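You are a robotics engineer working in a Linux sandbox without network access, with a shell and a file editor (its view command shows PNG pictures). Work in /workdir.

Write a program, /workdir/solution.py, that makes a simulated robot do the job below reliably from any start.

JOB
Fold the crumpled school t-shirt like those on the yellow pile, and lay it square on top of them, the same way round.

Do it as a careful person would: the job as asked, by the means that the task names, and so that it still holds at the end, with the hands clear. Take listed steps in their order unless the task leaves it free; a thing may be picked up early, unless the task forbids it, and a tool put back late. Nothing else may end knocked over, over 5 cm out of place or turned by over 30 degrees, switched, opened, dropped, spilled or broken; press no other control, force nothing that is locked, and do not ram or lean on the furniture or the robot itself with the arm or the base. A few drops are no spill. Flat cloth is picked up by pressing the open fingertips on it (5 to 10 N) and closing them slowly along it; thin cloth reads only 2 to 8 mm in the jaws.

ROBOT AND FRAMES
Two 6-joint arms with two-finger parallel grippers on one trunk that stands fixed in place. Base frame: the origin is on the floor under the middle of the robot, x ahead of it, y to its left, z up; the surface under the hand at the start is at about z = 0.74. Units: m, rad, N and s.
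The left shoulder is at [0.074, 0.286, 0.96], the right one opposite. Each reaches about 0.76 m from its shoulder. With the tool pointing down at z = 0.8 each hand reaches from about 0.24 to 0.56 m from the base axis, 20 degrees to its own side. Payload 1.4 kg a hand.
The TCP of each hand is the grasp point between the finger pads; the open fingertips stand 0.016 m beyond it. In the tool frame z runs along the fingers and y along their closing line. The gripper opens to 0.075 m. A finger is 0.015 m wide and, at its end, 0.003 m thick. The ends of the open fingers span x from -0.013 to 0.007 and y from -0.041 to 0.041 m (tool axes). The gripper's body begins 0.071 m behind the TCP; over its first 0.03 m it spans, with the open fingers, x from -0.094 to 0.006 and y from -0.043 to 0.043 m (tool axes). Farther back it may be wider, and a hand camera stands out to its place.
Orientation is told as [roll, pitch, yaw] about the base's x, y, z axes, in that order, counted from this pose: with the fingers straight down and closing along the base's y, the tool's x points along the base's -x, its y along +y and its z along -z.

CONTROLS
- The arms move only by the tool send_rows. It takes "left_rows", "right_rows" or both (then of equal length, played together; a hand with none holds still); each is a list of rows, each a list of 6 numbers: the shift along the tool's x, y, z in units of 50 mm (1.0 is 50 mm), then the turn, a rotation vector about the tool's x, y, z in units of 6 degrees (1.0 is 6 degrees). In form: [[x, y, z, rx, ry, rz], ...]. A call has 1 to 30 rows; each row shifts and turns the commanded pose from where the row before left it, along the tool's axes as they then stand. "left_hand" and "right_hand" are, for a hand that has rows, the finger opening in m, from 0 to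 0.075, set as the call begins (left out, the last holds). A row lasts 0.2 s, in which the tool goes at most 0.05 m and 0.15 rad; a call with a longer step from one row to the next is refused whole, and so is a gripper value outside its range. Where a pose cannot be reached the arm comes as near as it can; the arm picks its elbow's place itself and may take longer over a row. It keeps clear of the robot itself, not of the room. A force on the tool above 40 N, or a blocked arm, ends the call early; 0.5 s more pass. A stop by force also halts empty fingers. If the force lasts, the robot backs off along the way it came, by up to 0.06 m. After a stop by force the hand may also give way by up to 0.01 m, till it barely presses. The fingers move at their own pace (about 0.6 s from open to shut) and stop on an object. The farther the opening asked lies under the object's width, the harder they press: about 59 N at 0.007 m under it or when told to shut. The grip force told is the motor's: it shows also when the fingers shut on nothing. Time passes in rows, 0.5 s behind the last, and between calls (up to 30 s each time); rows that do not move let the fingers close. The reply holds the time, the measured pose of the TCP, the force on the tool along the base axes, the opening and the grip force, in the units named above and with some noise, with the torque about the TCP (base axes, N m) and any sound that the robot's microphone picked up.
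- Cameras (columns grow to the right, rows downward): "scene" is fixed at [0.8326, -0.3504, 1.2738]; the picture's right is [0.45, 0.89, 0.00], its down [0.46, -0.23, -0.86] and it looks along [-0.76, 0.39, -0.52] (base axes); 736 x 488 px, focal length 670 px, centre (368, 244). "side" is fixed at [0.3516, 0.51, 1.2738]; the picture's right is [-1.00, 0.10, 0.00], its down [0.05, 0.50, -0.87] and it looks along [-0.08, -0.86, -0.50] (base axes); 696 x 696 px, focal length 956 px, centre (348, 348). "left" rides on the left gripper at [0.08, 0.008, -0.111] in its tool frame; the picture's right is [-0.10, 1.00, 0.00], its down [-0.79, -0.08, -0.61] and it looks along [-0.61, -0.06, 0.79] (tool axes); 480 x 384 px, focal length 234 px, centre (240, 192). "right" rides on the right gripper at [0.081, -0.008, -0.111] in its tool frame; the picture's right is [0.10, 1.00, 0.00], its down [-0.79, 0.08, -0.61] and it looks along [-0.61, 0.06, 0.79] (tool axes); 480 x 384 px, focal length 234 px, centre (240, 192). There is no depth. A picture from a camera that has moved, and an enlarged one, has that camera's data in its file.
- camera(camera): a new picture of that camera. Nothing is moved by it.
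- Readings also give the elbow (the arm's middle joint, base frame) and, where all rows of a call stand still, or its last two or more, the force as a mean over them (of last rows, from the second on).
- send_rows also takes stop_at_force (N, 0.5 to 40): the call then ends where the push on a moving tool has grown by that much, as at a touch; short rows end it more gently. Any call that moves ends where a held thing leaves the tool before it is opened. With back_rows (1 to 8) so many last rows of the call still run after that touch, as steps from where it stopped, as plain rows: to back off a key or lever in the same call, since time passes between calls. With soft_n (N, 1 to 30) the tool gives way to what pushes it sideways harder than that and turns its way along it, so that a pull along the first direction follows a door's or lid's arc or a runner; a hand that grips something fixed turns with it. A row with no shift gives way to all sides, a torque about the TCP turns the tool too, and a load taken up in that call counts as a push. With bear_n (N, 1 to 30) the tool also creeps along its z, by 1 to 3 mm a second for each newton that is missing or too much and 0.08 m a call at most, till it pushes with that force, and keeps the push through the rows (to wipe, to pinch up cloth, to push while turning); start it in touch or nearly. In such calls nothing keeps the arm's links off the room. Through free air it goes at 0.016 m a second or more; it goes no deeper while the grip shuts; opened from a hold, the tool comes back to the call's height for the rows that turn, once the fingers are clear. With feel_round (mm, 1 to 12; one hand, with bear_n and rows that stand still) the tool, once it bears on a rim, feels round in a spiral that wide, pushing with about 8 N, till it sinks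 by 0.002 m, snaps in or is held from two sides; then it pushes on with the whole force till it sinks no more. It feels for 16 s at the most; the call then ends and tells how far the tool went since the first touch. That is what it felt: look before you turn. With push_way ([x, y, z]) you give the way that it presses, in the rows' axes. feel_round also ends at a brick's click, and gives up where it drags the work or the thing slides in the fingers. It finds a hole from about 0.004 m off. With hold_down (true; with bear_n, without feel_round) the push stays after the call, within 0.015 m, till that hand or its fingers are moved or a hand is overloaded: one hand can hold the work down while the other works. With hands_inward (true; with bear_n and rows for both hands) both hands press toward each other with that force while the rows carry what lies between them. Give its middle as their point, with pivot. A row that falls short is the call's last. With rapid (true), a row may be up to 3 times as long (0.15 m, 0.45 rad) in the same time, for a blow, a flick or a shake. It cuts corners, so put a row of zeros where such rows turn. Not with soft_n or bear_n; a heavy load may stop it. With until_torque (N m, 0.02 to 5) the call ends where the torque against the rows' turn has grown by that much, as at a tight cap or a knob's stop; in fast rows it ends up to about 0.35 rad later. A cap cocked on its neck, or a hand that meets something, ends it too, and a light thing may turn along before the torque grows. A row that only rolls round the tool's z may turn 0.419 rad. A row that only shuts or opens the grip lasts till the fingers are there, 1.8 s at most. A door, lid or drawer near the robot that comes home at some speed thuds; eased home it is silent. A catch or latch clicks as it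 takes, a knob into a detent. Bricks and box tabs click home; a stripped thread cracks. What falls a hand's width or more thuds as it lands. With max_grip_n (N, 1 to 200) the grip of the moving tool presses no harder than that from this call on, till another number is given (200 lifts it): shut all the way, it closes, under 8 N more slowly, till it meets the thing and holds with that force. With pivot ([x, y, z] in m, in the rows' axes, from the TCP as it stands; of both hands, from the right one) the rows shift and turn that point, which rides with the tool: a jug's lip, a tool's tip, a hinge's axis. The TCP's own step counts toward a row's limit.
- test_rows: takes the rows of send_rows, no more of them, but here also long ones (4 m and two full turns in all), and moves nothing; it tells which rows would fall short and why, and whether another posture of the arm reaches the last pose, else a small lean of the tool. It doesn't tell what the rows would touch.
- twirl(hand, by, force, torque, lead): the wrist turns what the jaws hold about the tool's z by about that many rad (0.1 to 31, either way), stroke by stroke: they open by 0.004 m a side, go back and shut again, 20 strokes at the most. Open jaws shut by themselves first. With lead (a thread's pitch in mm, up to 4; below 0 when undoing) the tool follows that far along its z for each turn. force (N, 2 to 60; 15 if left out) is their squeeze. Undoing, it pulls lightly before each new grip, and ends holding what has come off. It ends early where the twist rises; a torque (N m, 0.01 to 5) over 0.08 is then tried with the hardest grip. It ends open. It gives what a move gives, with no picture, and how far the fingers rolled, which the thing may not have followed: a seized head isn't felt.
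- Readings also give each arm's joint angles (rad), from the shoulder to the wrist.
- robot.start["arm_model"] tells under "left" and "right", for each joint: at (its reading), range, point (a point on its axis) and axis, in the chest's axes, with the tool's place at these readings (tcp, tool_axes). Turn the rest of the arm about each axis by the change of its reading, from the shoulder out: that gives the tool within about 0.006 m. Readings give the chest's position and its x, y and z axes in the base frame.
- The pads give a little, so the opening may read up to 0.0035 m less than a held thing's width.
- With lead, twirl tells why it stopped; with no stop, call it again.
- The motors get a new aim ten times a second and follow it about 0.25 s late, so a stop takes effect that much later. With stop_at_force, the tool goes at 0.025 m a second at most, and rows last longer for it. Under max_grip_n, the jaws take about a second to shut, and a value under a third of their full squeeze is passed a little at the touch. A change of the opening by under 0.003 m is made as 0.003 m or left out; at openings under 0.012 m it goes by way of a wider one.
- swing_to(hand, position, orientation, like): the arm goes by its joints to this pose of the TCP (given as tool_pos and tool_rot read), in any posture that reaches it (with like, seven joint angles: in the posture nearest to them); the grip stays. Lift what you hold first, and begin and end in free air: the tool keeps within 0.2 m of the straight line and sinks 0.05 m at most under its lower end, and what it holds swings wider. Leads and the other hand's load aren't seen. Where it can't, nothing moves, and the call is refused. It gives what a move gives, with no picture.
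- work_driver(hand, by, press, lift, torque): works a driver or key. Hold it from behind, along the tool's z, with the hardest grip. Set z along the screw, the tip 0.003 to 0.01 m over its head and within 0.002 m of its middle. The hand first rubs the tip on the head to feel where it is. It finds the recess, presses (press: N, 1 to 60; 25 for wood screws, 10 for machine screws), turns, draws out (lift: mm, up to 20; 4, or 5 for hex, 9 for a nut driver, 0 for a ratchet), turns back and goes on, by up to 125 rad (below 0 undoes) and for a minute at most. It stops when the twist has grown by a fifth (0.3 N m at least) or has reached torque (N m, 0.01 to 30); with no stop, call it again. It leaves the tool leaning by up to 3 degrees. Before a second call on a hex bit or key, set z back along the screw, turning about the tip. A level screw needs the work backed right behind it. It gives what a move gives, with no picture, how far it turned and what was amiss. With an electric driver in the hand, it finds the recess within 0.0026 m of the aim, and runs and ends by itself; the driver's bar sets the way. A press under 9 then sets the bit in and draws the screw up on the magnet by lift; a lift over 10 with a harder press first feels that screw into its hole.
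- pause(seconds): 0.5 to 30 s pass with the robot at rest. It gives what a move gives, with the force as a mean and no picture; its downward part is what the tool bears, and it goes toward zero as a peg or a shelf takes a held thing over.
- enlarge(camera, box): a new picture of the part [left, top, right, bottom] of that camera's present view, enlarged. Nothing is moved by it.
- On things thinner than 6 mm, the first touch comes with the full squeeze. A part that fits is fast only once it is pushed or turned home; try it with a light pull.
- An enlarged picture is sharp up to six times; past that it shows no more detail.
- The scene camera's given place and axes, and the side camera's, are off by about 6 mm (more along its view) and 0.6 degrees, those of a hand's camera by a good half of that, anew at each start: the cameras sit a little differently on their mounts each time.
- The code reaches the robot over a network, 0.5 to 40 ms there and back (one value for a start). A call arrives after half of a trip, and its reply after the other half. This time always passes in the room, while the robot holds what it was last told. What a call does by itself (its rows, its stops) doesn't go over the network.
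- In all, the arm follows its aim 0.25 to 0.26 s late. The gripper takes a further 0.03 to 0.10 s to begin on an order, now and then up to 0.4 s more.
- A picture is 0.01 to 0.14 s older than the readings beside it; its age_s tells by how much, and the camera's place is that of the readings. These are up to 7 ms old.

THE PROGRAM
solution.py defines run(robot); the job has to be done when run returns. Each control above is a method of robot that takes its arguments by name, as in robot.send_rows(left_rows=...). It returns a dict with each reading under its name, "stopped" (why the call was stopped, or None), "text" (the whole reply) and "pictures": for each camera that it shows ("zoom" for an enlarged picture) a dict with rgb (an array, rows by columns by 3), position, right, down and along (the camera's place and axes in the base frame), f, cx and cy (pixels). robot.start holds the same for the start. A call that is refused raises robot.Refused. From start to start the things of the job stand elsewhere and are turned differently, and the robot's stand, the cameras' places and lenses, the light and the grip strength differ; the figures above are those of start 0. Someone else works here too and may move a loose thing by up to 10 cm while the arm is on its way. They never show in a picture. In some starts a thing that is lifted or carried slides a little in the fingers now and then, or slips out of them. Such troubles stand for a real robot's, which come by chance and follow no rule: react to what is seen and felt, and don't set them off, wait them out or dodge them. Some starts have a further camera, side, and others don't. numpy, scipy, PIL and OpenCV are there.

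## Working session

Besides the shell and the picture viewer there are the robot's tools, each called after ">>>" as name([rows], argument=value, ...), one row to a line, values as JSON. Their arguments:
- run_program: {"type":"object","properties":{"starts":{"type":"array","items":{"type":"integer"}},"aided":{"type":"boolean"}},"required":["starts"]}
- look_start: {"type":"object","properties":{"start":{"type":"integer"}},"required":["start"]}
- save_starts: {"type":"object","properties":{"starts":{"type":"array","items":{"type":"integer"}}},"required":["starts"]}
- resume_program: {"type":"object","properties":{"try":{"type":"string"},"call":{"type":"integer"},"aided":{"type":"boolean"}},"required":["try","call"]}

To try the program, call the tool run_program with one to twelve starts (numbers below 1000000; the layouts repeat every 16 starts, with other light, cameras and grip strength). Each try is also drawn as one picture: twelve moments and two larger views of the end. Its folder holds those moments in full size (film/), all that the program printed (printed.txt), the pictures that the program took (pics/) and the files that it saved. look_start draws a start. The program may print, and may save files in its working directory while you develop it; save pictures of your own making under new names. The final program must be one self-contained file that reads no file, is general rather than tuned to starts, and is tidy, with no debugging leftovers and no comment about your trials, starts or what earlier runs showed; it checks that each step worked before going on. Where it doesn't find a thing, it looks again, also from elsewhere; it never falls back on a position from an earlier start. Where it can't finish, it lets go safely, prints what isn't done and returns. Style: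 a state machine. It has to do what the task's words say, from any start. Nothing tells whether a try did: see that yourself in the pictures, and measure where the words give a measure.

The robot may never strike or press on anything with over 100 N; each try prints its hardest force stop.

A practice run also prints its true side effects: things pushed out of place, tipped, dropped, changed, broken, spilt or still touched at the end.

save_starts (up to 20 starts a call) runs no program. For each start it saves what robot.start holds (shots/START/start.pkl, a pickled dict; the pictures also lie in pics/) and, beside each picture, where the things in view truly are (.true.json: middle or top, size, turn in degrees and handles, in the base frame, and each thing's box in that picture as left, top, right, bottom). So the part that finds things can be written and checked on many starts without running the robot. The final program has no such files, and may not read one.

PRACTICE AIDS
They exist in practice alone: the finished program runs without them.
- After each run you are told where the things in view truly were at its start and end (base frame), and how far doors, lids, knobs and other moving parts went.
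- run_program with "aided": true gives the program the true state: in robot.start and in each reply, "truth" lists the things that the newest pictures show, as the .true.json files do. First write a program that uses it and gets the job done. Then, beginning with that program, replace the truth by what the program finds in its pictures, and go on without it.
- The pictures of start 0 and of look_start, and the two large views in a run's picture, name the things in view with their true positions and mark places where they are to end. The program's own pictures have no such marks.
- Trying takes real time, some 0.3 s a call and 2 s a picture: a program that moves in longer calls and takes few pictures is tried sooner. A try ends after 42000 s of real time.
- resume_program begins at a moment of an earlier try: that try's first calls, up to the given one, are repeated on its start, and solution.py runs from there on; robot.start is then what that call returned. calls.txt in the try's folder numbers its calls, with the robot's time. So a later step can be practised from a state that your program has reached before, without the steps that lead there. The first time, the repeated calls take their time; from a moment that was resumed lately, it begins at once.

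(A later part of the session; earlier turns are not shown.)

```bash
cd /workdir; cat dev/src/25_scene.py dev/src/30_move.py
```

```text
# ---------------------------------------------------------------- the table and the pile

ROOM = Grid((0.0, -1.0), (1.05, 1.0), 0.003)
WORK_AREA = np.array([0.42, 0.52])


def around(centre, reach, cell=0.002):
    return Grid(np.asarray(centre)[:2] - reach, np.asarray(centre)[:2] + reach, cell)


def find_table(views, agreed):
    """Cells of the table's top, and those among them on which nothing but cloth lies."""
    votes = weight = 0
    for view in views:
        quality = view.quality(ROOM)
        votes = votes + quality * view.flat(view.cloth | view.pale & (view.light > 0.6), ROOM)
        weight = weight + quality
    labels, count = ndimage.label(grown(grown(votes > 0.55 * weight + 0.01, -4), 4))
    hits = np.bincount(ROOM.sample(labels, agreed, 0).astype(int), minlength=count + 2)
    bare = labels == 1 + np.argmax(hits[1:])
    table = ROOM.fill(cv2.convexHull(ROOM.outline(bare).astype(np.float32))[:, 0])
    return table, bare


def find_work_place(free):
    """The middle of a free area that both hands reach as well as can be."""
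    blocked = cv2.blur((~free).astype(np.float32), tuple((WORK_AREA[::-1] / ROOM.cell).astype(int)))
    x, y = np.moveaxis(ROOM.xy, -1, 0)
    cost = 4 * blocked + 0.3 * np.abs(y) + 0.6 * np.abs(x - 0.42) + 10 * (x < 0.39)
    return ROOM.place(np.unravel_index(np.argmin(cost), ROOM.shape))


class Packet:
    """A folded shirt seen from above: its middle, the way its collar points, and its length and width."""

    def __init__(self, chart, mask):
        grid = chart.grid
        self.outline = grid.outline(mask)
        cells = grid.xy[mask]
        angles = np.radians(np.arange(0, 90, 0.5))
        along, sideways = cells[::3] @ heading(angles).T, cells[::3] @ across(heading(angles)).T
        spans = [np.percentile(side, [2, 98], axis=0) for side in (along, sideways)]
        sizes = np.array([span[1] - span[0] for span in spans]) / 0.96
        best = np.argmin(sizes.prod(0))
        axes = np.array([heading(angles[best]), across(heading(angles[best]))])
        self.centre = np.array([span[:, best].mean() for span in spans]) @ axes
        longer = np.argmax(sizes[:, best])
        self.length, self.width = sizes[longer, best], sizes[1 - longer, best]
        self.fullness = len(cells) * grid.cell ** 2 / (self.length * self.width)
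        badge = grown(grown(chart.badge & mask, -0.008 / grid.cell), 0.008 / grid.cell)
        self.badge = grid.xy[badge].mean(0) if badge.any() else None
        self.way = axes[longer]
        if self.badge is not None and (self.badge - self.centre) @ self.way > 0:
            self.way = -self.way

    def place(self, along, sideways=0.0):
        return self.centre + np.multiply.outer(along, self.way) + np.multiply.outer(sideways, across(self.way))

    def corners(self, margin=0.0):
        return self.place(np.array([1, 1, -1, -1]) * (self.length / 2 + margin),
                          np.array([1, -1, -1, 1]) * (self.width / 2 + margin))


def badge_height(views, centre):
    """The height at which the views agree best on where the badge is."""
    grid = around(centre, 0.14, 0.004)
    heights, scores = np.arange(TABLE + 0.01, TABLE + 0.11, 0.003), []
    for z in heights:
        badges = np.array([view.flat(view.badge & view.clear, grid, z) for view in views])
        badges = badges[badges.sum((1, 2)) > 25]
        scores.append((badges.sum(0) ** 2).sum() / badges.sum() if len(badges) > 1 else 0)
    return heights[np.argmax(scores)] if max(scores) > 1.3 else None


def find_stack(views, centre, top):
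    """The outline of what lies stacked up to a height, its sides left out."""
    grid = around(centre, 0.24)
    chart = Map(views, grid, top - 0.004)
    chart.cloth &= Map(views, grid, TABLE + 0.008).cloth
    blobs = chart.blobs()
    if not blobs:
        return None
    stack = Packet(chart, min(blobs, key=lambda blob: np.linalg.norm(grid.xy[blob].mean(0) - centre)))
    stack.top, stack.chart = top, chart
    return stack


def find_pile(views, table):
    """The full rectangle with a badge on top among the patches of cloth."""
    chart = Map(views, ROOM, TABLE + 0.02)
    chart.cloth &= table
    stacks = []
    for blob in chart.blobs(0.015):
        centre = ROOM.xy[blob].mean(0)
        stacks.append(find_stack(views, centre, badge_height(views, centre) or TABLE + 0.04))
    stacks = [stack for stack in stacks if stack and stack.fullness > 0.9]
    return max(stacks, key=lambda stack: stack.fullness + 0.1 * (stack.badge is not None), default=None)

# ---------------------------------------------------------------- moving


class Setback(Exception):
    """A step did not work out; the job lets go and takes stock anew."""


class Hands:
    """Moves both arms along true fingertip poses and takes their pictures."""

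    def __init__(self, robot):
        self.robot = robot
        self.arms = {hand: Arm(hand, robot.start) for hand in SIDE}
        self.lookouts = {}

    def __getitem__(self, hand):
        return self.arms[hand]

    def send(self, aims, grip=None, touching=False, **options):
        """Play commanded poses, one a row, and check that whatever was held still is."""
        length = len(next(iter(aims.values()))[0])
        for first in range(0, length, 30):
            call = dict(options)
            for hand, (places, axes) in aims.items():
                arm = self.arms[hand]
                p = np.r_[[arm.aim[0]], places[first:first + 30]]
                R = np.r_[[arm.aim[1]], axes[first:first + 30]]
                shifts = np.einsum('nji,nj->ni', R[:-1], np.diff(p, axis=0)) / 0.05
                turns = Rotation.from_matrix(np.swapaxes(R[:-1], 1, 2) @ R[1:]).as_rotvec() / np.radians(6)
                call[hand + '_rows'] = np.hstack([shifts, turns]).tolist()
                if grip and hand in grip:
                    call[hand + '_hand'] = float(grip[hand])
                    arm.holding &= grip[hand] == 0
                arm.aim = p[-1], R[-1]
            reply = self.robot.send_rows(**call)
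            for hand, arm in self.arms.items():
                arm.note(reply)
                if hand in aims:
                    self._follow(arm, reply, touching)
            self.trace_call(call, reply)  # DEV
            if any(arm.holding and arm.width < 0.0006 for arm in self.arms.values()):
                raise Setback('the shirt slipped from the fingers')
            if reply['stopped'] and 'stop_at_force' not in options:
                raise Setback('a move was stopped: %s' % reply['stopped'])
            if reply['stopped']:
                return True
        return False

    @staticmethod
    def _follow(arm, reply, touching):
        """Keep the commanded pose in step with the robot's, which a stop or a push shifts."""
        cut_short = reply['stopped'] or any(key.startswith(arm.hand + ' hand out of reach') for key in reply)
        if touching and not cut_short:
            arm.unsure = True
            return
        share = 1.0 if cut_short or arm.unsure else 0.4
        lag = Rotation.from_matrix(arm.read[1] @ arm.aim[1].T).as_rotvec()
        arm.aim = arm.aim[0] + share * (arm.read[0] - arm.aim[0]), turn(share * lag) @ arm.aim[1]
        arm.unsure = bool(cut_short)

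    def play(self, aims, step=0.048, swing=0.145, hold=0, **options):
        """Follow commanded poses, equally many for each hand, at an even pace."""
        paths, costs = {}, []
        for hand, (places, axes) in aims.items():
            aim = self.arms[hand].aim
            paths[hand] = places, turns = np.r_[[aim[0]], places], Rotation.from_matrix(np.r_[[aim[1]], axes])
            costs += [np.linalg.norm(np.diff(places, axis=0), axis=1) / step,
                      (turns[:-1].inv() * turns[1:]).magnitude() / swing]
        clock = np.r_[0, np.cumsum(np.max(costs, 0) + 1e-6)]
        ticks = np.r_[np.linspace(0, clock[-1], int(np.ceil(clock[-1])) + 1)[1:], [clock[-1]] * hold]
        return self.send({hand: (np.stack([np.interp(ticks, clock, column) for column in places.T], -1),
                                 Slerp(clock, turns)(ticks).as_matrix())
                          for hand, (places, turns) in paths.items()}, **options)

    def glide(self, paths, **options):
        """Follow true fingertip poses."""
        return self.play({hand: self.arms[hand].command(np.reshape(tips, (-1, 3)), np.reshape(axes, (-1, 3, 3)))
                          for hand, (tips, axes) in paths.items()}, **options)

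    def shift(self, moves, **options):
        """Shift hands without turning them."""
        return self.play({hand: ((self.arms[hand].aim[0] + move)[None], self.arms[hand].aim[1][None])
                          for hand, move in moves.items()}, **options)

    def stay(self, hands, rows=1, **options):
        return self.send({hand: tuple(np.repeat(part[None], rows, 0) for part in self.arms[hand].aim)
                          for hand in hands}, **options)

    def carry(self, routes, turns=None, firm=0.3, **options):
        """Take the fingertips through points, turning the tools by turns and leaning them as the reach asks."""
        paths = {}
        for hand, points in routes.items():
            tip, R = self.arms[hand].pose
            points = np.r_[[tip], np.reshape(points, (-1, 3))]
            marks = np.linspace(0, len(points) - 1, 3 * len(points) - 2)[1:]
            tips = np.stack([np.interp(marks, np.arange(len(points)), column) for column in points.T], -1)
            yaws = yaw_of(R) + marks / marks[-1] * (turns or {}).get(hand, 0.0)
            paths[hand] = tips, self.arms[hand].axes_along(tips, yaws, firm)
        return self.glide(paths, **options)

    def travel(self, goals, **options):
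        """Go by the joints to joint angles, through free air and clear of the other arm."""
        shares = np.linspace(0, 1, 17)[1:, None]
        ways = {hand: self.arms[hand].joints + shares * (q - self.arms[hand].joints) for hand, q in goals.items()}
        bodies = [balls(hand, ways[hand]) if hand in ways else self.arms[hand].balls for hand in SIDE]
        present = gap_between(self.arms['left'].balls, self.arms['right'].balls)
        gaps = gap_between(*bodies)
        if gaps[:-1].min() < min(0.01, present - 0.003, gaps[-1] - 0.003):
            self.trace('travel conflict', gaps.round(3))  # DEV
            self.stand_aside([hand for hand in SIDE if not self.arms[hand].holding])
            for hand, q in goals.items():
                self._swing({hand: q}, **options)
        else:
            self._swing(goals, **options)

    def _swing(self, goals, **options):
        aims = {}
        for hand, q in goals.items():
            start = self.arms[hand].joints
            places, axes = forward(hand, start + np.linspace(0, 1, 13)[1:, None] * (q - start))[:2]
            places[:, 2] = np.maximum(places[:, 2], min(self.arms[hand].aim[0][2], places[-1, 2]))
            aims[hand] = places, axes
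        self.play(aims, step=0.07, swing=0.26, rapid=True, **options)

    def stand_aside(self, hands):
        """Park empty hands high up before their own shoulders."""
        self.rise(hands)
        self._swing({hand: np.array([0.15 * SIDE[hand], 0.0, 1.75, 1.35, 0.0, 0.0]) for hand in hands})

    def rise(self, hands, height=TABLE + 0.11, **options):
        """Lift hands straight out of the cloth."""
        low = [hand for hand in hands if self.arms[hand].pose[0][2] < height - 0.01]
        if low:
            self.carry({hand: at(self.arms[hand].pose[0], height) for hand in low}, **options)

    def let_go(self, hands, opening=0.03):
        self.stay(hands, grip={hand: opening for hand in hands}, touching=True)
        self.rise(hands)

    def view(self, hand):
        view = View(hand, self.robot.camera(camera=hand)['pictures'][hand], self.arms)
        if self.arms[hand].white is not None:
            view.classify(self.arms[hand].white)
        return view

    def _lookouts(self, hand):
        """Many high postures of an arm, with the place and axes of its camera."""
        if hand not in self.lookouts:
            q = np.random.default_rng(0).uniform([-1.1, -0.5, 0.6, 0.9, -0.6, -1.95], [1.1, 0.9, 1.9, 1.46, 0.6, 1.95],
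                                                 (9000, 6))
            p, R = forward(hand, q)[:2]
            good = (p[:, 2] > TABLE + 0.2) & (R[:, 2, 2] < -0.7) & (own_gap(hand, q) > 0.02) & (np.abs(p[:, 1]) < 0.66)
            side = SIDE[hand]
            axes = np.array([[-0.1 * side, 0.995, 0], [-0.785, -0.079 * side, -0.615], [-0.612, -0.061 * side, 0.789]])
            self.lookouts[hand] = q[good], p[good] + R[good] @ HAND_CAMERA, axes @ np.swapaxes(R[good], 1, 2)
        return self.lookouts[hand]

    def _best_lookout(self, hand, points, known, other):
        """The posture whose picture adds the most to what is known of these points."""
        q, places, axes = self._lookouts(hand)
        rays = points - places[:, None]
        local = rays @ np.swapaxes(axes, 1, 2)
        cells = np.clip(local[..., :2] / np.maximum(local[..., 2:], 1e-3) * [SIDE[hand], 1] * 50 + 60, 0, 119).astype(int)
        clear = np.zeros((120, 120), np.uint8)
        clear[23:98, 13:108] = 1
        cv2.fillPoly(clear, [(GRIPPER_OUTLINE * 50 + 60).astype(np.int32)], 0)
        quality = grown(clear, -3)[cells[..., 1], cells[..., 0]] * (0.4 - 0.6 * unit(rays)[..., 2] ** 3)
        effort = np.abs(q - self.arms[hand].joints).max(1)
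        order = np.argsort(0.03 * effort - np.maximum(quality - known, 0).mean(1))[:150]
        ways, room = unit(rays[order]), other[0] - places[order, None]
        hidden = (np.linalg.norm(np.cross(ways[:, :, None], room[:, None]), axis=-1) < other[1] + 0.015).any(-1)
        quality = quality[order] * ~hidden
        score = np.maximum(quality - known, 0).mean(1) - 0.03 * effort[order]
        score += 10 * np.minimum(gap_between(balls(hand, q[order]), other) - 0.04, 0)
        return q[order[np.argmax(score)]], quality[np.argmax(score)]

    def look(self, points, hands=tuple(SIDE), rounds=3, share=0.97):
        """Views from empty hands that together show these points."""
        self.rise(hands)
        known, views = np.zeros(len(points)), []
        for _ in range(rounds):
            goals, expected = {}, known
            for hand in sorted(hands, key=lambda name: -SIDE[name] * points[:, 1].mean()):
                other = OTHER[hand]
                if other in goals:
                    body = balls(other, goals[other])
                elif other in hands:
                    body = balls(other, np.array([0.15 * SIDE[other], 0.0, 1.75, 1.35, 0.0, 0.0]))
                else:
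                    body = self.arms[other].balls
                goals[hand], quality = self._best_lookout(hand, points, 0.8 * expected, body)
                expected = np.maximum(expected, quality)
            self.travel(goals, grip={hand: OPEN for hand in hands}, hold=1)
            for hand in hands:
                view = self.view(hand)
                views.append(view)
                shown = ndimage.map_coordinates(view.clear, view.project(points)[:, ::-1].T, order=0)
                known = np.maximum(known, shown * (0.4 - 0.6 * unit(points - view.position)[:, 2] ** 3))
            if (known > 0.45).mean() >= share:
                break
        return views

    def pinch_poses(self, hand, spot, closing=None, z=TABLE, slant=0.0):
        """Tool axes that reach a spot with both fingertips level, the best first, and their costs."""
        yaws = np.radians(np.arange(0, 360, 15)) + (0 if closing is None else bearing(closing))
        yaws, leans = (a.ravel() for a in np.meshgrid(yaws, np.radians(np.arange(-45, 46, 5))))
        R = posed(yaws, heading(yaws) * leans[:, None])
        q, slack = self.arms[hand].solve(at(spot, z), R)
        slack = np.minimum(slack, self.arms[hand].solve(at(spot, z + 0.07), R)[1])
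        cost = leans ** 2 * 2 + 0.1 * q[:, 5] ** 2
        if closing is not None:
            cost += wrap(yaws + np.pi / 2 - bearing(closing), np.pi) ** 2 / max(slant, 1e-3) ** 2
        order = np.argsort(cost)
        order = order[(slack[order] > 0) & (cost[order] < 20)]
        return R[order], q[order], cost[order]

    def pinch(self, grasps, opening=0.04, force=6, z=TABLE, top=0.025):
        """Press open fingertips on the cloth at each (spot, axes) and close them along it."""
        self.rise(list(grasps))
        above = {hand: self.arms[hand].solve(at(spot, z + 0.07), R)[0] for hand, (spot, R) in grasps.items()}
        self.travel(above, grip={hand: opening for hand in grasps})
        self.glide({hand: ([at(spot, z + top), at(spot, z + 0.007)], [R, R]) for hand, (spot, R) in grasps.items()},
                   step=0.025, touching=True)
        for hand, (spot, R) in grasps.items():
            way = (R.T @ -UP).tolist()
            self.stay([hand], 3, bear_n=force, push_way=way, touching=True)
            self.stay([hand], 3, grip={hand: 0.0}, bear_n=force, push_way=way, touching=True)
            arm = self.arms[hand]
            arm.aim = at(arm.aim[0], arm.read[0][2] - 0.001 * force), arm.aim[1]
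            arm.holding = arm.width > 0.0008
        if not all(self.arms[hand].holding for hand in grasps):
            raise Setback('the fingers shut on nothing')


def yaw_of(R):
    """The yaw of tool axes once their lean is taken out."""
    axis = np.cross(R[:, 2], -UP)
    upright = turn(unit(axis) * np.arctan2(np.linalg.norm(axis), -R[2, 2])) @ R
    return bearing(-upright[:, 0])
```

```bash
cd /workdir; cat dev/src/40_shirt.py dev/src/50_job.py dev/exp1.py dev/devhooks.py dev/build.py
```

```text
# ---------------------------------------------------------------- the shirt


class Cloth:
    """The shirt as it lies: its cells, its outline, and how pointed each place of the outline is."""

    def __init__(self, chart, mask):
        self.chart, self.grid, self.mask = chart, chart.grid, mask
        self.outline = self.grid.outline(mask)
        self.centre = self.grid.xy[mask].mean(0)
        self.area = mask.sum() * self.grid.cell ** 2
        kernel = disc(0.035 / self.grid.cell).astype(np.float32)
        layers = cv2.filter2D(at(self.grid.xy, 1.0) * mask[..., None], -1, kernel / kernel.sum())
        sums = layers[tuple(np.round(self.grid.index(self.outline)).astype(int).T)]
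        self.bluntness = sums[:, 2]
        self.inward = unit(sums[:, :2] / sums[:, 2:] - self.outline)

    def grip_at(self, index, depth=0.018):
        """The spot just inside a place of the outline, and the way inwards from there."""
        return self.outline[index] + depth * self.inward[index], self.inward[index]

    def tip_towards(self, way, near=None, within=0.09):
        """The place of the outline that lies farthest along a way, among those near a point."""
        score = self.outline @ unit(way) - 0.03 * self.bluntness
        if near is not None:
            score -= 3 * np.maximum(np.linalg.norm(self.outline - near, axis=1) - within, 0)
        return np.argmax(score)


# The flat shirt: how far each corner lies from the hem and from the middle line.
HEM, ARMPIT, CUFF, SLEEVE, SHOULDER, COLLAR, NECK = HALF_SHIRT = np.array(
    [(0, 0.16), (0.265, 0.16), (0.25, 0.218), (0.338, 0.255), (0.378, 0.135), (0.408, 0.055), (0.39, 0)])
SHIRT = np.r_[HALF_SHIRT, HALF_SHIRT[-2::-1] * [1, -1]]


def beaded(corners, step=0.01):
    """Evenly spaced points along a chain of corners."""
    lengths = np.r_[0, np.cumsum(np.linalg.norm(np.diff(corners, axis=0), axis=1))]
    return np.stack([np.interp(np.arange(0, lengths[-1], step), lengths, column) for column in corners.T], -1)


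class Frame:
    """Where the shirt's pattern lies: the middle of its hem, and the way from there to the collar."""

    def __init__(self, origin, way):
        self.origin, self.way = np.array(origin), unit(way)
        self.axes = np.array([self.way, across(self.way)])

    def place(self, local):
        return self.origin + np.asarray(local) @ self.axes

    def local(self, xy):
        return (np.asarray(xy)[..., :2] - self.origin) @ self.axes.T


def match_shirt(cloth):
    """The frame in which the body of the pattern covers the cloth best, and how well, up to one."""
    grid, patch = around(cloth.centre, 0.5, 0.008), around((0, 0), 0.32, 0.008)
    mask = cloth.grid.sample(cloth.mask, grid.xy)
    best = 0, None
    for angle in np.radians(np.arange(0, 360, 5)):
        frame = Frame(-0.2 * heading(angle), heading(angle))
        along, sideways = np.moveaxis(np.abs(frame.local(patch.xy) + [0.05, 0]) - [0.05, 0], -1, 0)
        inside = patch.fill(frame.place(SHIRT))
        weights = inside * np.where((along < 0.27) & (sideways < 0.16), 1.0, 0.5)
        weights -= 1.0 * (~inside & (along < 0.2) & (along > -0.05) & (sideways < 0.22))
        score = cv2.matchTemplate(mask, (weights / weights[inside].sum()).astype(np.float32), cv2.TM_CCORR)
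        if score.max() > best[0]:
            corner = grid.place(np.unravel_index(score.argmax(), score.shape))
            best = score.max(), Frame(corner - patch.low + frame.origin, frame.way)
    return best[1], best[0]


def settle(frame, cloth, points):
    """The frame adjusted so that points of the pattern lie on the cloth's outline, and how far each stays outside."""
    depth = cloth.grid.cell * (ndimage.distance_transform_edt(~cloth.mask) - ndimage.distance_transform_edt(cloth.mask))

    def moved(change):
        return Frame(frame.origin + change[:2], heading(bearing(frame.way) + change[2] / 0.2))

    def misses(change):
        return cloth.grid.sample(depth, moved(change[:3] * 0.01).place(points))

    found = optimize.least_squares(misses, np.full(3, 0.1), loss='cauchy', f_scale=0.005, diff_step=0.05)
    return moved(found.x * 0.01), found.fun

# ---------------------------------------------------------------- the job

# Postures for the first look round: radius, outward swing, height, lean and spin of the tool.
SURVEY = [(0.20, -35, 1.02, 0, 0), (0.30, -35, 0.98, 0, 60), (0.25, -25, 1.08, 20, 0), (0.42, -10, 0.95, 0, -80),
          (0.42, 20, 0.90, 25, 0), (0.33, 40, 0.98, 0, 0), (0.22, 35, 1.02, 0, 0)]
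HANG = TABLE + 0.485


def spread_over(grid, mask, count=90):
    """About so many table points, evenly spread over a mask."""
    step = max(1, int(np.sqrt(mask.sum() / count)))
    return at(grid.xy[::step, ::step][mask[::step, ::step]], TABLE)


class Job:
    """The state machine: each state is a method that returns the next one."""

    def __init__(self, robot):
        self.hands = Hands(robot)
        self.table = self.pile = self.work = self.cloth = None

    # ---- looking

    def survey(self):
        hands, views = self.hands, []
        for radius, swing, height, lean, spin in SURVEY:
            goals = {}
            for hand, side in SIDE.items():
                out = heading(np.radians(swing * side))
                R = posed(np.radians((swing + spin) * side), out * np.radians(lean))
                goals[hand] = inverse(hand, at(shoulder_axis(hand)[:2] + radius * out, height), R)[0]
            hands.travel(goals, hold=1)
            views += [hands.view(hand) for hand in SIDE]
        for hand, arm in hands.arms.items():
            own = [view for view in views if view.hand == hand]
            arm.white = table_white(own)
            for view in own:
                view.classify(arm.white)
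        agreed = calibrate(views, hands.arms, ROOM)
        self.table, bare = find_table(views, agreed)
        self.pile = find_pile(views, self.table)
        chart = Map(views, ROOM)
        free = (bare | grown(chart.cloth, 17) & self.table) & ~ROOM.fill(self.pile.corners(0.03))
        self.work = find_work_place(free)
        self.cloth = self.shirt_in(chart)
        self.trace('pile', self.pile.centre, self.pile.way, self.pile.top, 'work', self.work, len(agreed))  # DEV
        self.keep('survey', chart, lines=[(self.pile.corners(), (255, 0, 0))])  # DEV
        return self.take_tip

    def shirt_in(self, chart):
        grid = chart.grid
        chart.cloth &= (ROOM.sample(self.table, grid.xy) > 0.5) & ~grid.fill(self.pile.corners(0.025))
        blobs = chart.blobs()
        return Cloth(chart, blobs[0]) if blobs else None

    def see_shirt(self, expected, hands=tuple(SIDE)):
        """Look at the points where the shirt should be, and then at whatever of its outline is still unseen."""
        grid = around(expected.mean(0), 0.42)
        views = self.hands.look(expected, hands)
        for _ in range(2):
            chart = Map(views, grid)
            self.cloth = self.shirt_in(chart)
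            if self.cloth is None:
                raise Setback('the shirt is not where it was')
            unseen = grown(self.cloth.mask, 4) & ~chart.seen
            if unseen.sum() < 30 or len(hands) < 2:
                break
            views += self.hands.look(spread_over(grid, grown(unseen, 12), 40), hands, rounds=1)
        return self.cloth

    def band(self, start, end, width):
        """Table points on a band between two places."""
        side = across(unit(end - start)) * width / 2
        return spread_over(ROOM, ROOM.fill([start + side, end + side, end - side, start - side]))

    def work_points(self):
        return self.band(self.work - [0.22, 0], self.work + [0.22, 0], 0.5)

    # ---- opening the shirt out

    def grasp_for(self, hand, spot, inward, slant=0.6):
        """The best tool axes for pinching up a tip, and their cost."""
        axes, _, costs = self.hands.pinch_poses(hand, spot, across(inward), slant=slant)
        return (axes[0], costs[0]) if len(axes) else (None, np.inf)

    def take_tip(self):
        """Pinch up the most pointed place of the outline."""
        cloth = self.see_shirt(spread_over(self.cloth.grid, grown(self.cloth.mask, 0.03 / self.cloth.grid.cell)))
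        lean = self.work[1] if abs(self.work[1]) > 0.12 else cloth.centre[1]
        self.lead = 'left' if lean > 0 else 'right'
        options = []
        for index in np.argsort(cloth.bluntness)[:120:6]:
            spot, inward = cloth.grip_at(index)
            axes, cost = self.grasp_for(self.lead, spot, inward)
            options.append((cloth.bluntness[index] + 0.05 * cost, index, spot, axes))
        _, _, spot, axes = min(options)
        self.keep('heap', cloth.chart, [spot], cloth.mask)  # DEV
        if axes is None:
            raise Setback('the shirt is out of reach')
        self.hands.stand_aside([OTHER[self.lead]])
        self.hands.pinch({self.lead: (spot, axes)})
        return self.trail

    def shake(self, hands):
        rises = np.array([-0.05, 0.0, -0.05, 0.0, 0.0])[:, None] * UP
        self.hands.send({hand: (self.hands[hand].aim[0] + rises, np.repeat(self.hands[hand].aim[1][None], 5, 0))
                         for hand in hands}, rapid=True)

    def trail(self):
        """Let the shirt hang from one hand and draw it out on the table, so that its lowest corner lies free."""
        hands, lead = self.hands, self.lead
        side = SIDE[lead]
        start, end = self.work + [-0.12, -0.14 * side], self.work + [0.16, 0.24 * side]
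        here = hands[lead].tip
        hands.carry({lead: [at(here, TABLE + 0.22), at((here[:2] + start) / 2, TABLE + 0.42), at(start, HANG)]},
                    firm=0)
        self.shake([lead])
        hands.carry({lead: [at(start + 0.12 * (end - start), TABLE + 0.42), at(end - 0.1 * (end - start), TABLE + 0.05),
                            at(end, TABLE + 0.04)]}, firm=0)
        cloth = self.see_shirt(self.band(start - 0.1 * (end - start), (start + end) / 2, 0.2), [OTHER[lead]])
        held = hands[lead].tip[:2]
        index = np.argmax(np.linalg.norm(cloth.outline - held, axis=1) - 0.05 * cloth.bluntness)
        spot, inward = cloth.grip_at(index)
        self.span = np.linalg.norm(spot - held)
        self.trace('span', round(self.span, 3))  # DEV
        self.keep('trail', cloth.chart, [spot, held], cloth.mask)  # DEV
        self.trails = getattr(self, 'trails', 0) + 1
        hand = OTHER[lead] if self.span > 0.41 or self.trails > 1 else lead
        axes = self.grasp_for(hand, spot, inward)[0]
        if axes is None:
            raise Setback('the free corner is out of reach')
        if hand == lead:
            hands.let_go([lead])
            hands.stand_aside([OTHER[lead]])
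        hands.pinch({hand: (spot, axes)})
        return self.trail if hand == lead else self.lay_open

    def lay(self, span, way):
        """Hold the shirt up between both hands and draw it down on the table, the hands going along x by way."""
        hands = self.hands
        first, last = self.work[0] - way * 0.17, self.work[0] + way * 0.19
        ends = {hand: self.work[1] + side * span / 2 for hand, side in SIDE.items()}
        first = min(first, min(0.06 + np.sqrt(0.57 ** 2 - (y - 0.3 * SIDE[hand]) ** 2) for hand, y in ends.items()))
        tips = {hand: hands[hand].tip for hand in SIDE}
        middle, line = (tips['left'] + tips['right'])[:2] / 2, (tips['left'] - tips['right'])[:2]
        routes = {hand: [] for hand in SIDE}
        for share, height in ((0, 0.12), (0.3, 0.27), (0.7, 0.38), (1, 0.42)):
            centre = middle + share * ([first, self.work[1]] - middle)
            half = (np.linalg.norm(line) * (1 - share) + span * share) / 2
            along = heading(bearing(line) + share * wrap(np.pi / 2 - bearing(line)))
            for hand, side in SIDE.items():
                routes[hand].append(at(centre + side * half * along, TABLE + height))
        hands.carry(routes, dict.fromkeys(SIDE, wrap(np.pi / 2 - bearing(line))), firm=0.05)
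        self.shake(list(SIDE))
        hands.carry({hand: [[first + share * (last - first), y, TABLE + height]
                            for share, height in ((0.12, 0.34), (0.82, 0.05), (1, 0.012))]
                     for hand, y in ends.items()}, firm=0.05)
        hands.let_go(list(SIDE))

    def lay_open(self):
        self.lay(self.span, -1)
        cloth = self.see_shirt(self.work_points())
        self.keep('diag', cloth.chart, [], cloth.mask)  # DEV
        return self.after_open

    def recover(self, setback):
        self.trace('SETBACK', setback)  # DEV
        for arm in self.hands.arms.values():
            arm.holding = False
        self.hands.let_go(list(SIDE), OPEN)
        self.see_shirt(self.work_points())
        return self.take_tip


def run(robot):
    job = Job(robot)
def relay(self,which,way,name):
    t=self.hands.robot.truth; c=np.array(t['own_corners'])[:,:2]; cloth=self.cloth
    pair=c[which]; pair=pair[np.argsort(-pair[:,1])]; grasps={}; spots=[]
    for hand,p in zip(SIDE,pair):
        d=np.linalg.norm(cloth.outline-p,axis=1); i=np.argmin(d+0.04*cloth.bluntness)
        spot,inward=cloth.grip_at(i) if d.min()<0.02 else (p+0.018*unit(c.mean(0)-p),unit(c.mean(0)-p))
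        axes=self.grasp_for(hand,spot,inward)[0]
        self.trace('relay',hand,p,spot,round(d.min(),3))
        if axes is None: return None
        grasps[hand]=(spot,axes)
    self.hands.pinch(grasps)
    self.lay(SPANS[which[0]],way)
    cloth=self.see_shirt(self.work_points())
    self.keep(name,cloth.chart,[g[0] for g in grasps.values()],cloth.mask)
    return True
SPANS={0:0.25,2:0.39}
def after_open(self): return relay(self,[2,3],1,'sleeves') and self.hems
def hems(self): return relay(self,[0,1],1,'hems') and self.again
def again(self): return relay(self,[2,3],-1,'again') and None
Job.after_open=after_open; Job.hems=hems; Job.again=again
def run(robot): devhooks.drive(globals(),robot)
import time, pickle, os, numpy as np, cv2
from PIL import Image
np.set_printoptions(precision=3, suppress=True, linewidth=220)
class Link:
    """counts calls, keeps the newest truth"""
    def __init__(s, robot, n=0):
        s.robot=robot; s.start=robot.start; s.Refused=robot.Refused; s.n=n; s.truth=None; s.last=None; s.t=robot.start.get('time',0); s.t0=time.time()
    def __getattr__(s,name):
        if name.startswith('__'): raise AttributeError(name)
        f=getattr(s.robot,name)
        def g(**k):
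            t=time.time(); r=f(**k); s.n+=1; s.last=r if 'left_tool_pos' in r else s.last; s.real=time.time()-t
            s.dt=r.get('time',s.t)-s.t; s.t=r.get('time',s.t)
            for x in r.get('truth') or []:
                if 'neck' in x: s.truth=x
            return r
        return g
def log(*a):
    with open('log.txt','a') as f: print(*a,file=f)
def trace(self,*a):
    r=getattr(self,'robot',None) or self.hands.robot
    log(f'[{r.n} {r.t:.0f}s {time.time()-r.t0:.0f}]',*a)
def trace_call(self,call,reply):
    r=self.robot
    notes=[(k,v) for k,v in reply.items() if isinstance(v,str) and k!='text']
    s=' | '.join(f"{h[0]} n{len(call[h+'_rows'])} tip{self.arms[h].tip} lag{((self.arms[h].read[0]-self.arms[h].aim[0])*1000).round(0)} F{reply[h+'_force']} w{reply[h+'_width']}" for h in ('left','right') if h+'_rows' in call)
    log(f'   {r.n} {r.t:.1f}s dt{r.dt:.1f} real{r.real:.0f}',s,[k for k in call if not k.endswith('_rows')],notes or '')
def picture(chart,marks=(),mask=None,lines=()):
    im=np.clip(chart.colour*215,0,255).astype('u1'); g=chart.grid
    im=np.ascontiguousarray(im)
    m=chart.cloth if mask is None else mask
    cs=cv2.findContours(m.astype('u1'),cv2.RETR_LIST,cv2.CHAIN_APPROX_NONE)[0]
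    cv2.drawContours(im,cs,-1,(255,255,255),1)
    for L,c in lines: cv2.polylines(im,[np.round(g.index(L)[:,::-1]).astype('i4')],True,c,1)
    for p,c in marks: cv2.circle(im,tuple(int(v) for v in g.index(p)[::-1]),3,c,-1)
    return np.ascontiguousarray(im[::-1,::-1])
def keep(self,name,chart,marks=(),mask=None,lines=()):
    r=self.hands.robot; marks=[(p,(255,0,255)) for p in marks]; t=r.truth
    if t:
        marks+=[(p,c) for p,c in zip(t['own_corners']+[t['neck']],[(255,0,0),(255,90,0),(0,0,255),(0,160,255),(0,0,0)])]
        trace(self,name,'truth',t['own_corners'],t['neck'],t['lies_open'],t['top_z'])
    im=picture(chart,marks,mask,lines)
    cv2.putText(im,f'{os.path.basename(os.getcwd()).split("start")[-1]}:{r.n} {name}',(3,13),0,0.45,(0,255,0),1)
    Image.fromarray(im).save(f'm{r.n:04d}_{name}.png')
    views=[{k:v for k,v in w.__dict__.items() if k in('hand','read','rgb','f','centre','given','offset','position','axes','pivot','basis')}|{'clear':np.packbits(w.clear),'white':self.hands[w.hand].white} for w in chart.views]
    pickle.dump(dict(views=views,low=chart.grid.low,shape=chart.grid.shape,cell=chart.grid.cell,truth=t),open(f'm{r.n:04d}_{name}.pkl','wb'))
def install(ns):
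    ns['Hands'].trace=trace; ns['Hands'].trace_call=trace_call; ns['Job'].trace=trace; ns['Job'].keep=keep
import glob, traceback
def drive(ns, robot, first=None, limit=40, setbacks=2):
    """runs the state machine, pickling the job before each state; picks a pickle up again when resumed"""
    link=Link(robot); job=None
    if robot.start.get('time',0)>0.01:
        for f in sorted(glob.glob('/workdir/runs/*/state_*.key'),reverse=True):
            k=pickle.load(open(f,'rb'))
            if abs(k['time']-robot.start['time'])<0.06 and all(np.allclose(k[h],robot.start[h+'_tool_pos'],atol=0.001) for h in('left','right')):
                class U(pickle.Unpickler):
                    def find_class(s,m,n): return ns[n] if n in ns and m not in('numpy','builtins') and isinstance(ns[n],type) else super().find_class(m,n)
                job,name,link.n,link.truth=U(open(f[:-4]+'.pkl','rb')).load(); job.hands.robot=link; log('resumed',f); break
        if job is None: print('no state'); return
    else: job=ns['Job'](link); name='survey'
    state=getattr(job,first or name); n=0
    while state and n<limit:
        n+=1; trace(job,'STATE',state.__name__)
        try: dump(ns,job,state.__name__,link)
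        except Exception: log(traceback.format_exc())
        try:
            try: state=state()
            except ns['Setback'] as e:
                setbacks-=1; print('setback',state.__name__,e)
                if setbacks<0: break
                state=job.recover(e)
        except Exception:
            log(traceback.format_exc()); print(traceback.format_exc()[-300:]); break
    if job: dump(ns,job,'end',link)
    trace(job,'END'); return job
def dump(ns,job,name,link):
    if not link.last: return
    import sys,types,copy
    mod=ns['__name__']; old=sys.modules.get(mod); fake=types.ModuleType(mod); fake.__dict__.update(ns); sys.modules[mod]=fake
    r=job.hands.robot; job.hands.robot=None; lo=job.hands.lookouts; job.hands.lookouts={}
    class P(pickle.Pickler):
        def reducer_override(s,o):
            if type(o).__name__=='View': return (tuple,())
            if type(o).__name__=='Grid': return (ns['Grid'],(o.low,o.low+(np.array(o.shape)-0.5)*o.cell,o.cell))
            return NotImplemented
    try:
        P(open(f'state_{link.n:04d}_{name}.pkl','wb')).dump((job,name,link.n,link.truth))
        pickle.dump({'time':link.last['time'],**{h:link.last[h+'_tool_pos'] for h in('left','right')}},open(f'state_{link.n:04d}_{name}.key','wb'))
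    finally:
        job.hands.robot=r; job.hands.lookouts=lo
        if old is None: del sys.modules[mod]
        else: sys.modules[mod]=old
#!/usr/bin/env python3
"""build.py [final] [exp.py]: concatenates src into solution.py"""
import sys,glob,re
src=''.join(open(f).read().rstrip('\n')+'\n\n' for f in sorted(glob.glob('/workdir/dev/src/*.py'))).rstrip('\n')+'\n'
if 'final' in sys.argv:
    src=''.join(l for l in src.splitlines(True) if not l.rstrip().endswith('# DEV'))
else:
    src+="\nimport sys; sys.path.insert(0,'/workdir/dev')\nimport devhooks; devhooks.install(globals())\n"
    for a in sys.argv[1:]: src+=open(a).read()
open('/workdir/solution.py','w').write(src)
compile(src,'solution.py','exec')
```

View /workdir/start0/pics/000_scene.png

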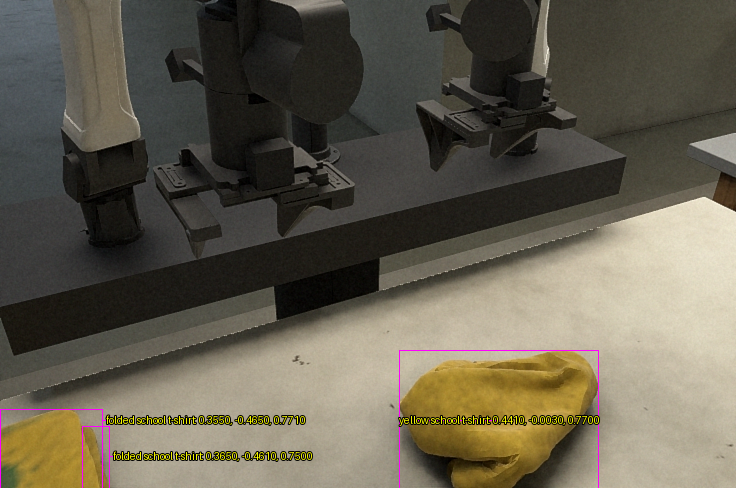

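```bash
cd /workdir; cat dev/maps.py dev/fake.py dev/off.py dev/show.py; ls runs runs/009* | head -60; ls runs/009*/ | head
```

```text
#!/usr/bin/env python3
"""maps.py RUN COLS H name-patterns [s=1,2,3]"""
import sys,glob,os,re; sys.path.insert(0,'/workdir/dev')
from util import *
a=[x for x in sys.argv[4:] if not x.startswith('s=')]; ss=[x[2:].split(',') for x in sys.argv[4:] if x.startswith('s=')]
ims=[]
for run in sorted(glob.glob('/workdir/runs/'+sys.argv[1]+'*'),key=lambda r:(r.split('/')[-1][:3],int(re.findall(r'\d+',r.split('start')[-1])[0]))):
    if ss and run.split('start')[-1] not in ss[0]: continue
    for f in sorted(glob.glob(run+'/m*.png')):
        if any(re.search(p,os.path.basename(f)) for p in a): ims.append(np.array(Image.open(f).convert('RGB')))
save(tile(ims,int(sys.argv[2]),int(sys.argv[3]))); print(len(ims))
"""kinematic stand-in: python dev/fake.py START  (runs solution.py on a flat picture of the table)"""
import sys,os,pickle,shutil; sys.path.insert(0,'/workdir/dev')
import numpy as np, cv2
S=int(sys.argv[1]); d=f'/tmp/fake_start{S}'; shutil.rmtree(d,ignore_errors=True); os.makedirs(d); os.chdir(d)
ns={'__name__':'solution'}; exec(compile(open('/workdir/solution.py').read(),'solution.py','exec'),ns); globals().update({k:v for k,v in ns.items() if k!='__name__'})
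PILE={0:(.355,-.465,0),3:(.305,-.715,0),9:(.305,-.115,0),4:(.715,.305,90),13:(.815,.305,90),12:(.686,-.254,45),5:(.405,-.665,0)}[S]
G=Grid((-0.3,-1.2),(1.3,1.2),0.003); rng=np.random.default_rng(0)
TEX=np.exp(blur(rng.normal(size=G.shape),2)*0.12)[...,None]*np.array([190,180,160])
w=heading(np.radians(PILE[2])); P=lambda a,b: np.array(PILE[:2])+np.multiply.outer(a,w)+np.multiply.outer(b,across(w))
rect=lambda a,b,c,e: P(np.array([a,a,b,b]),np.array([c,e,e,c]))
TEX[~G.fill(rect(-.18,.52,-.27,1.13))]*=0.45; TEX[G.fill(rect(.225,.485,.795,1.055))]=(50,110,110)
class Fake:
    class Refused(Exception): pass
    def __init__(s):
        s.pose={'left':(np.array([.27,.05,.98]),DOWN),'right':(np.array([.33,-.22,.98]),DOWN)}; s.w={h:.075 for h in SIDE}; s.t=0
        c=P(0.05,0.42); s.cloth=c+heading(np.linspace(0,6.2,9))*np.array([.1,.13,.08,.09,.1,.08,.1,.09,.1])[:,None]; s.corners=s.cloth[:4]; s.path={h:[] for h in SIDE}; s.start=s.read()
    def read(s):
        r={'time':round(s.t,2),'stopped':None,'text':''}
        for h,(p,R) in s.pose.items():
            r.update({h+'_tool_pos':p.tolist(),h+'_tool_rot':Rotation.from_matrix(R@DOWN).as_euler('xyz').tolist(),h+'_width':s.w[h],h+'_force':[0,0,0]})
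        return r
    def send_rows(s,**k):
        n=0; lim=3 if k.get('rapid') else 1; track={}
        for h in SIDE:
            if h+'_rows' not in k: continue
            rows=np.array(k[h+'_rows']); n=len(rows); assert n<=30; track[h]=[]
            if h+'_hand' in k:
                if k[h+'_hand']>0 and s.w[h]<0.004: s.drop(h)
                s.w[h]=max(k[h+'_hand'],0.003)
            for row in rows:
                assert np.linalg.norm(row[:3])<=lim+1e-6 and np.linalg.norm(row[3:])*np.radians(6)<=0.15*lim+1e-6,row
                p,R=s.pose[h]; s.pose[h]=p+R@row[:3]*.05,R@turn(row[3:]*np.radians(6)); q,ins=inverse(h,*s.pose[h]); track[h].append(q)
                if ins<0 or own_gap(h,q)<-0.003: print('BAD',round(s.t,1),h,s.pose[h][0].round(3),q.round(2),round(ins,3),round(own_gap(h,q),3))
        b=[balls(h,np.array(track.get(h,[inverse(h,*s.pose[h])[0]]))) for h in SIDE]
        if gap_between(*b).min()<0: print('ARMS',round(s.t,1),gap_between(*b).min().round(3))
        s.t+=0.2*n+0.5
        held=[h for h in SIDE if s.w[h]<0.004]
        if len(held)==1 and held[0] in track and 0.78<s.pose[held[0]][0][2]<0.82 and n>8:
            e=s.pose[held[0]][0][:2]; u=unit(np.array([0.28,0.38*SIDE[held[0]]])); s.cloth=np.array([e,e-0.3*u+0.07*across(u),e-0.45*u,e-0.3*u-0.07*across(u)])
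        return s.read()
    def drop(s,h):
        if s.w[OTHER[h]]<0.004:
            a,b=s.pose['left'][0][:2],s.pose['right'][0][:2]; m=(a+b)/2; u=np.array([1.,0])*(1 if m[0]<0.4 else -1)
            T=np.array([[0,.22],[.1,.22],[.1,.14],[.38,.14],[.38,-.14],[.1,-.14],[.1,-.22],[0,-.22]]); s.cloth=m+T[:,:1]*u+T[:,1:]*across(u); s.corners=s.cloth[[3,4,0,7]]
    def camera(s,camera):
        p,R=s.pose[camera]; sd=SIDE[camera]; ax=np.array([[-0.1*sd,.995,0],[-.785,-.079*sd,-.615],[-.612,-.061*sd,.789]])@R.T; c=p+R@(HAND_CAMERA+[0,.008*sd,0])
        uv=np.moveaxis(np.indices((384,480))[::-1],0,-1); rays=at((uv-[239.5,191.5])/233.6,1.0)@ax
        hit=lambda z: G.index(c+rays*((z-c[2])/np.minimum(rays[...,2:],-1e-3)))[...,::-1].astype('f4')
        T=TEX.copy(); T[G.fill(s.cloth)]=(170,140,50); im=cv2.remap(T.astype('f4'),hit(TABLE),None,1)
        box=G.fill(rect(-.105,.105,-.087,.087)).astype('f4')
        for z in(.745,.76,.78): im[cv2.remap(box,hit(z),None,1)>.5]=(170,140,50)
        im[cv2.remap((np.linalg.norm(G.xy-P(-.035,0.),axis=-1)<.025).astype('f4'),hit(.78),None,1)>.5]=(70,95,55)
        r=s.read(); r['pictures']={camera:dict(rgb=im.astype('u1'),position=c,right=ax[0],down=ax[1],along=ax[2],f=233.6,cx=240,cy=192)}
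        r['truth']=[dict(own_corners=at(s.corners,.74).tolist(),neck=at(s.corners[2:].mean(0),.74).tolist(),lies_open=0,top_z=0)]
        return r
f=Fake(); ns['run'](f); print('robot time',f.t)
import sys,pickle,time,glob; sys.path.insert(0,'/workdir/dev')
from util import *
np.set_printoptions(precision=3, suppress=True, linewidth=200)
exec(''.join(open(f).read() for f in sorted(glob.glob('/workdir/dev/src/*.py'))))
def views008(s,pick=(1,2,3,6,9,10,12)):
    L=pickle.load(open(f'/workdir/runs/008_start{s}/log.pkl','rb'))
    L=[l for l in L if l[0] in SIDE][2:]
    arms={h:Arm(h,L[0][2]) for h in SIDE}; V=[]
    for k,(c,p,r,t) in enumerate(L):
        if k//2 in pick:
            for a in arms.values(): a.note(r)
            V.append(View(c,p,arms))
    for h in SIDE:
        w=table_white([v for v in V if v.hand==h])
        for v in V:
            if v.hand==h: v.classify(w)
    return V,arms,L
def loadmap(path):
    d=pickle.load(open(path,'rb')); V=[]
    for w in d['views']:
        v=View.__new__(View); v.__dict__.update(w); v.clear=np.unpackbits(w['clear']).reshape(v.rgb.shape[:2])>0; v.classify(w['white']); V.append(v)
    g=Grid(d['low'],d['low']+(np.array(d['shape'])-0.5)*d['cell'],d['cell'])
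    return V,g,d['truth']
#!/usr/bin/env python3
import sys,glob,os; sys.path.insert(0,'/workdir/dev')
from util import *
run=glob.glob('/workdir/runs/'+sys.argv[1]+'*')[0]
cols=int(sys.argv[2]); h=int(sys.argv[3])
pats=sys.argv[4:] or ['']
fs=[]
for p in pats: fs+=sorted(glob.glob(run+'/pics/*'+p+'*.png'))
ims=[]
for f in fs:
    im=np.array(Image.open(f).convert('RGB'))
    im=cv2.resize(im,(int(im.shape[1]*h/im.shape[0]),h),interpolation=cv2.INTER_AREA)
    cv2.putText(im,os.path.basename(f)[:-4],(3,14),0,0.5,(255,0,255),1); ims.append(im)
save(tile(ims,cols))
runs:
002_start1
003_start12
003_start13
003_start14
003_start4
004_start0
005_start0
006_start0
007_start0
008_start0
008_start1
008_start12
008_start13
008_start15
008_start2
008_start3
008_start4
008_start5
008_start7
008_start8
008_start9
009_start0
009_start1
009_start10
009_start12
009_start15
009_start2
009_start3
009_start4
009_start5
009_start7
009_start8
009_start9

runs/009_start0:
calls.txt
film
film.png
log.txt
m0021_survey.pkl
m0021_survey.png
m0024_heap.pkl
m0024_heap.png
m0034_trail.pkl
m0034_trail.png
m0046_trail.pkl
m0046_trail.png
m0061_diag.pkl
m0061_diag.png
m0077_sleeves.pkl
m0077_sleeves.png
m0096_hems.pkl
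m0096_hems.png
m0113_again.pkl
m0113_again.png
pics
printed.txt
solution.py
state_0021_take_tip.key
runs/009_start0/:
calls.txt
film
film.png
log.txt
m0021_survey.pkl
m0021_survey.png
m0024_heap.pkl
m0024_heap.png
m0034_trail.pkl
```

```bash
cd /workdir; python3 dev/maps.py 009 6 300 diag sleeves hems again s=0,1,2,3,7,9,15
```

```text
30
```

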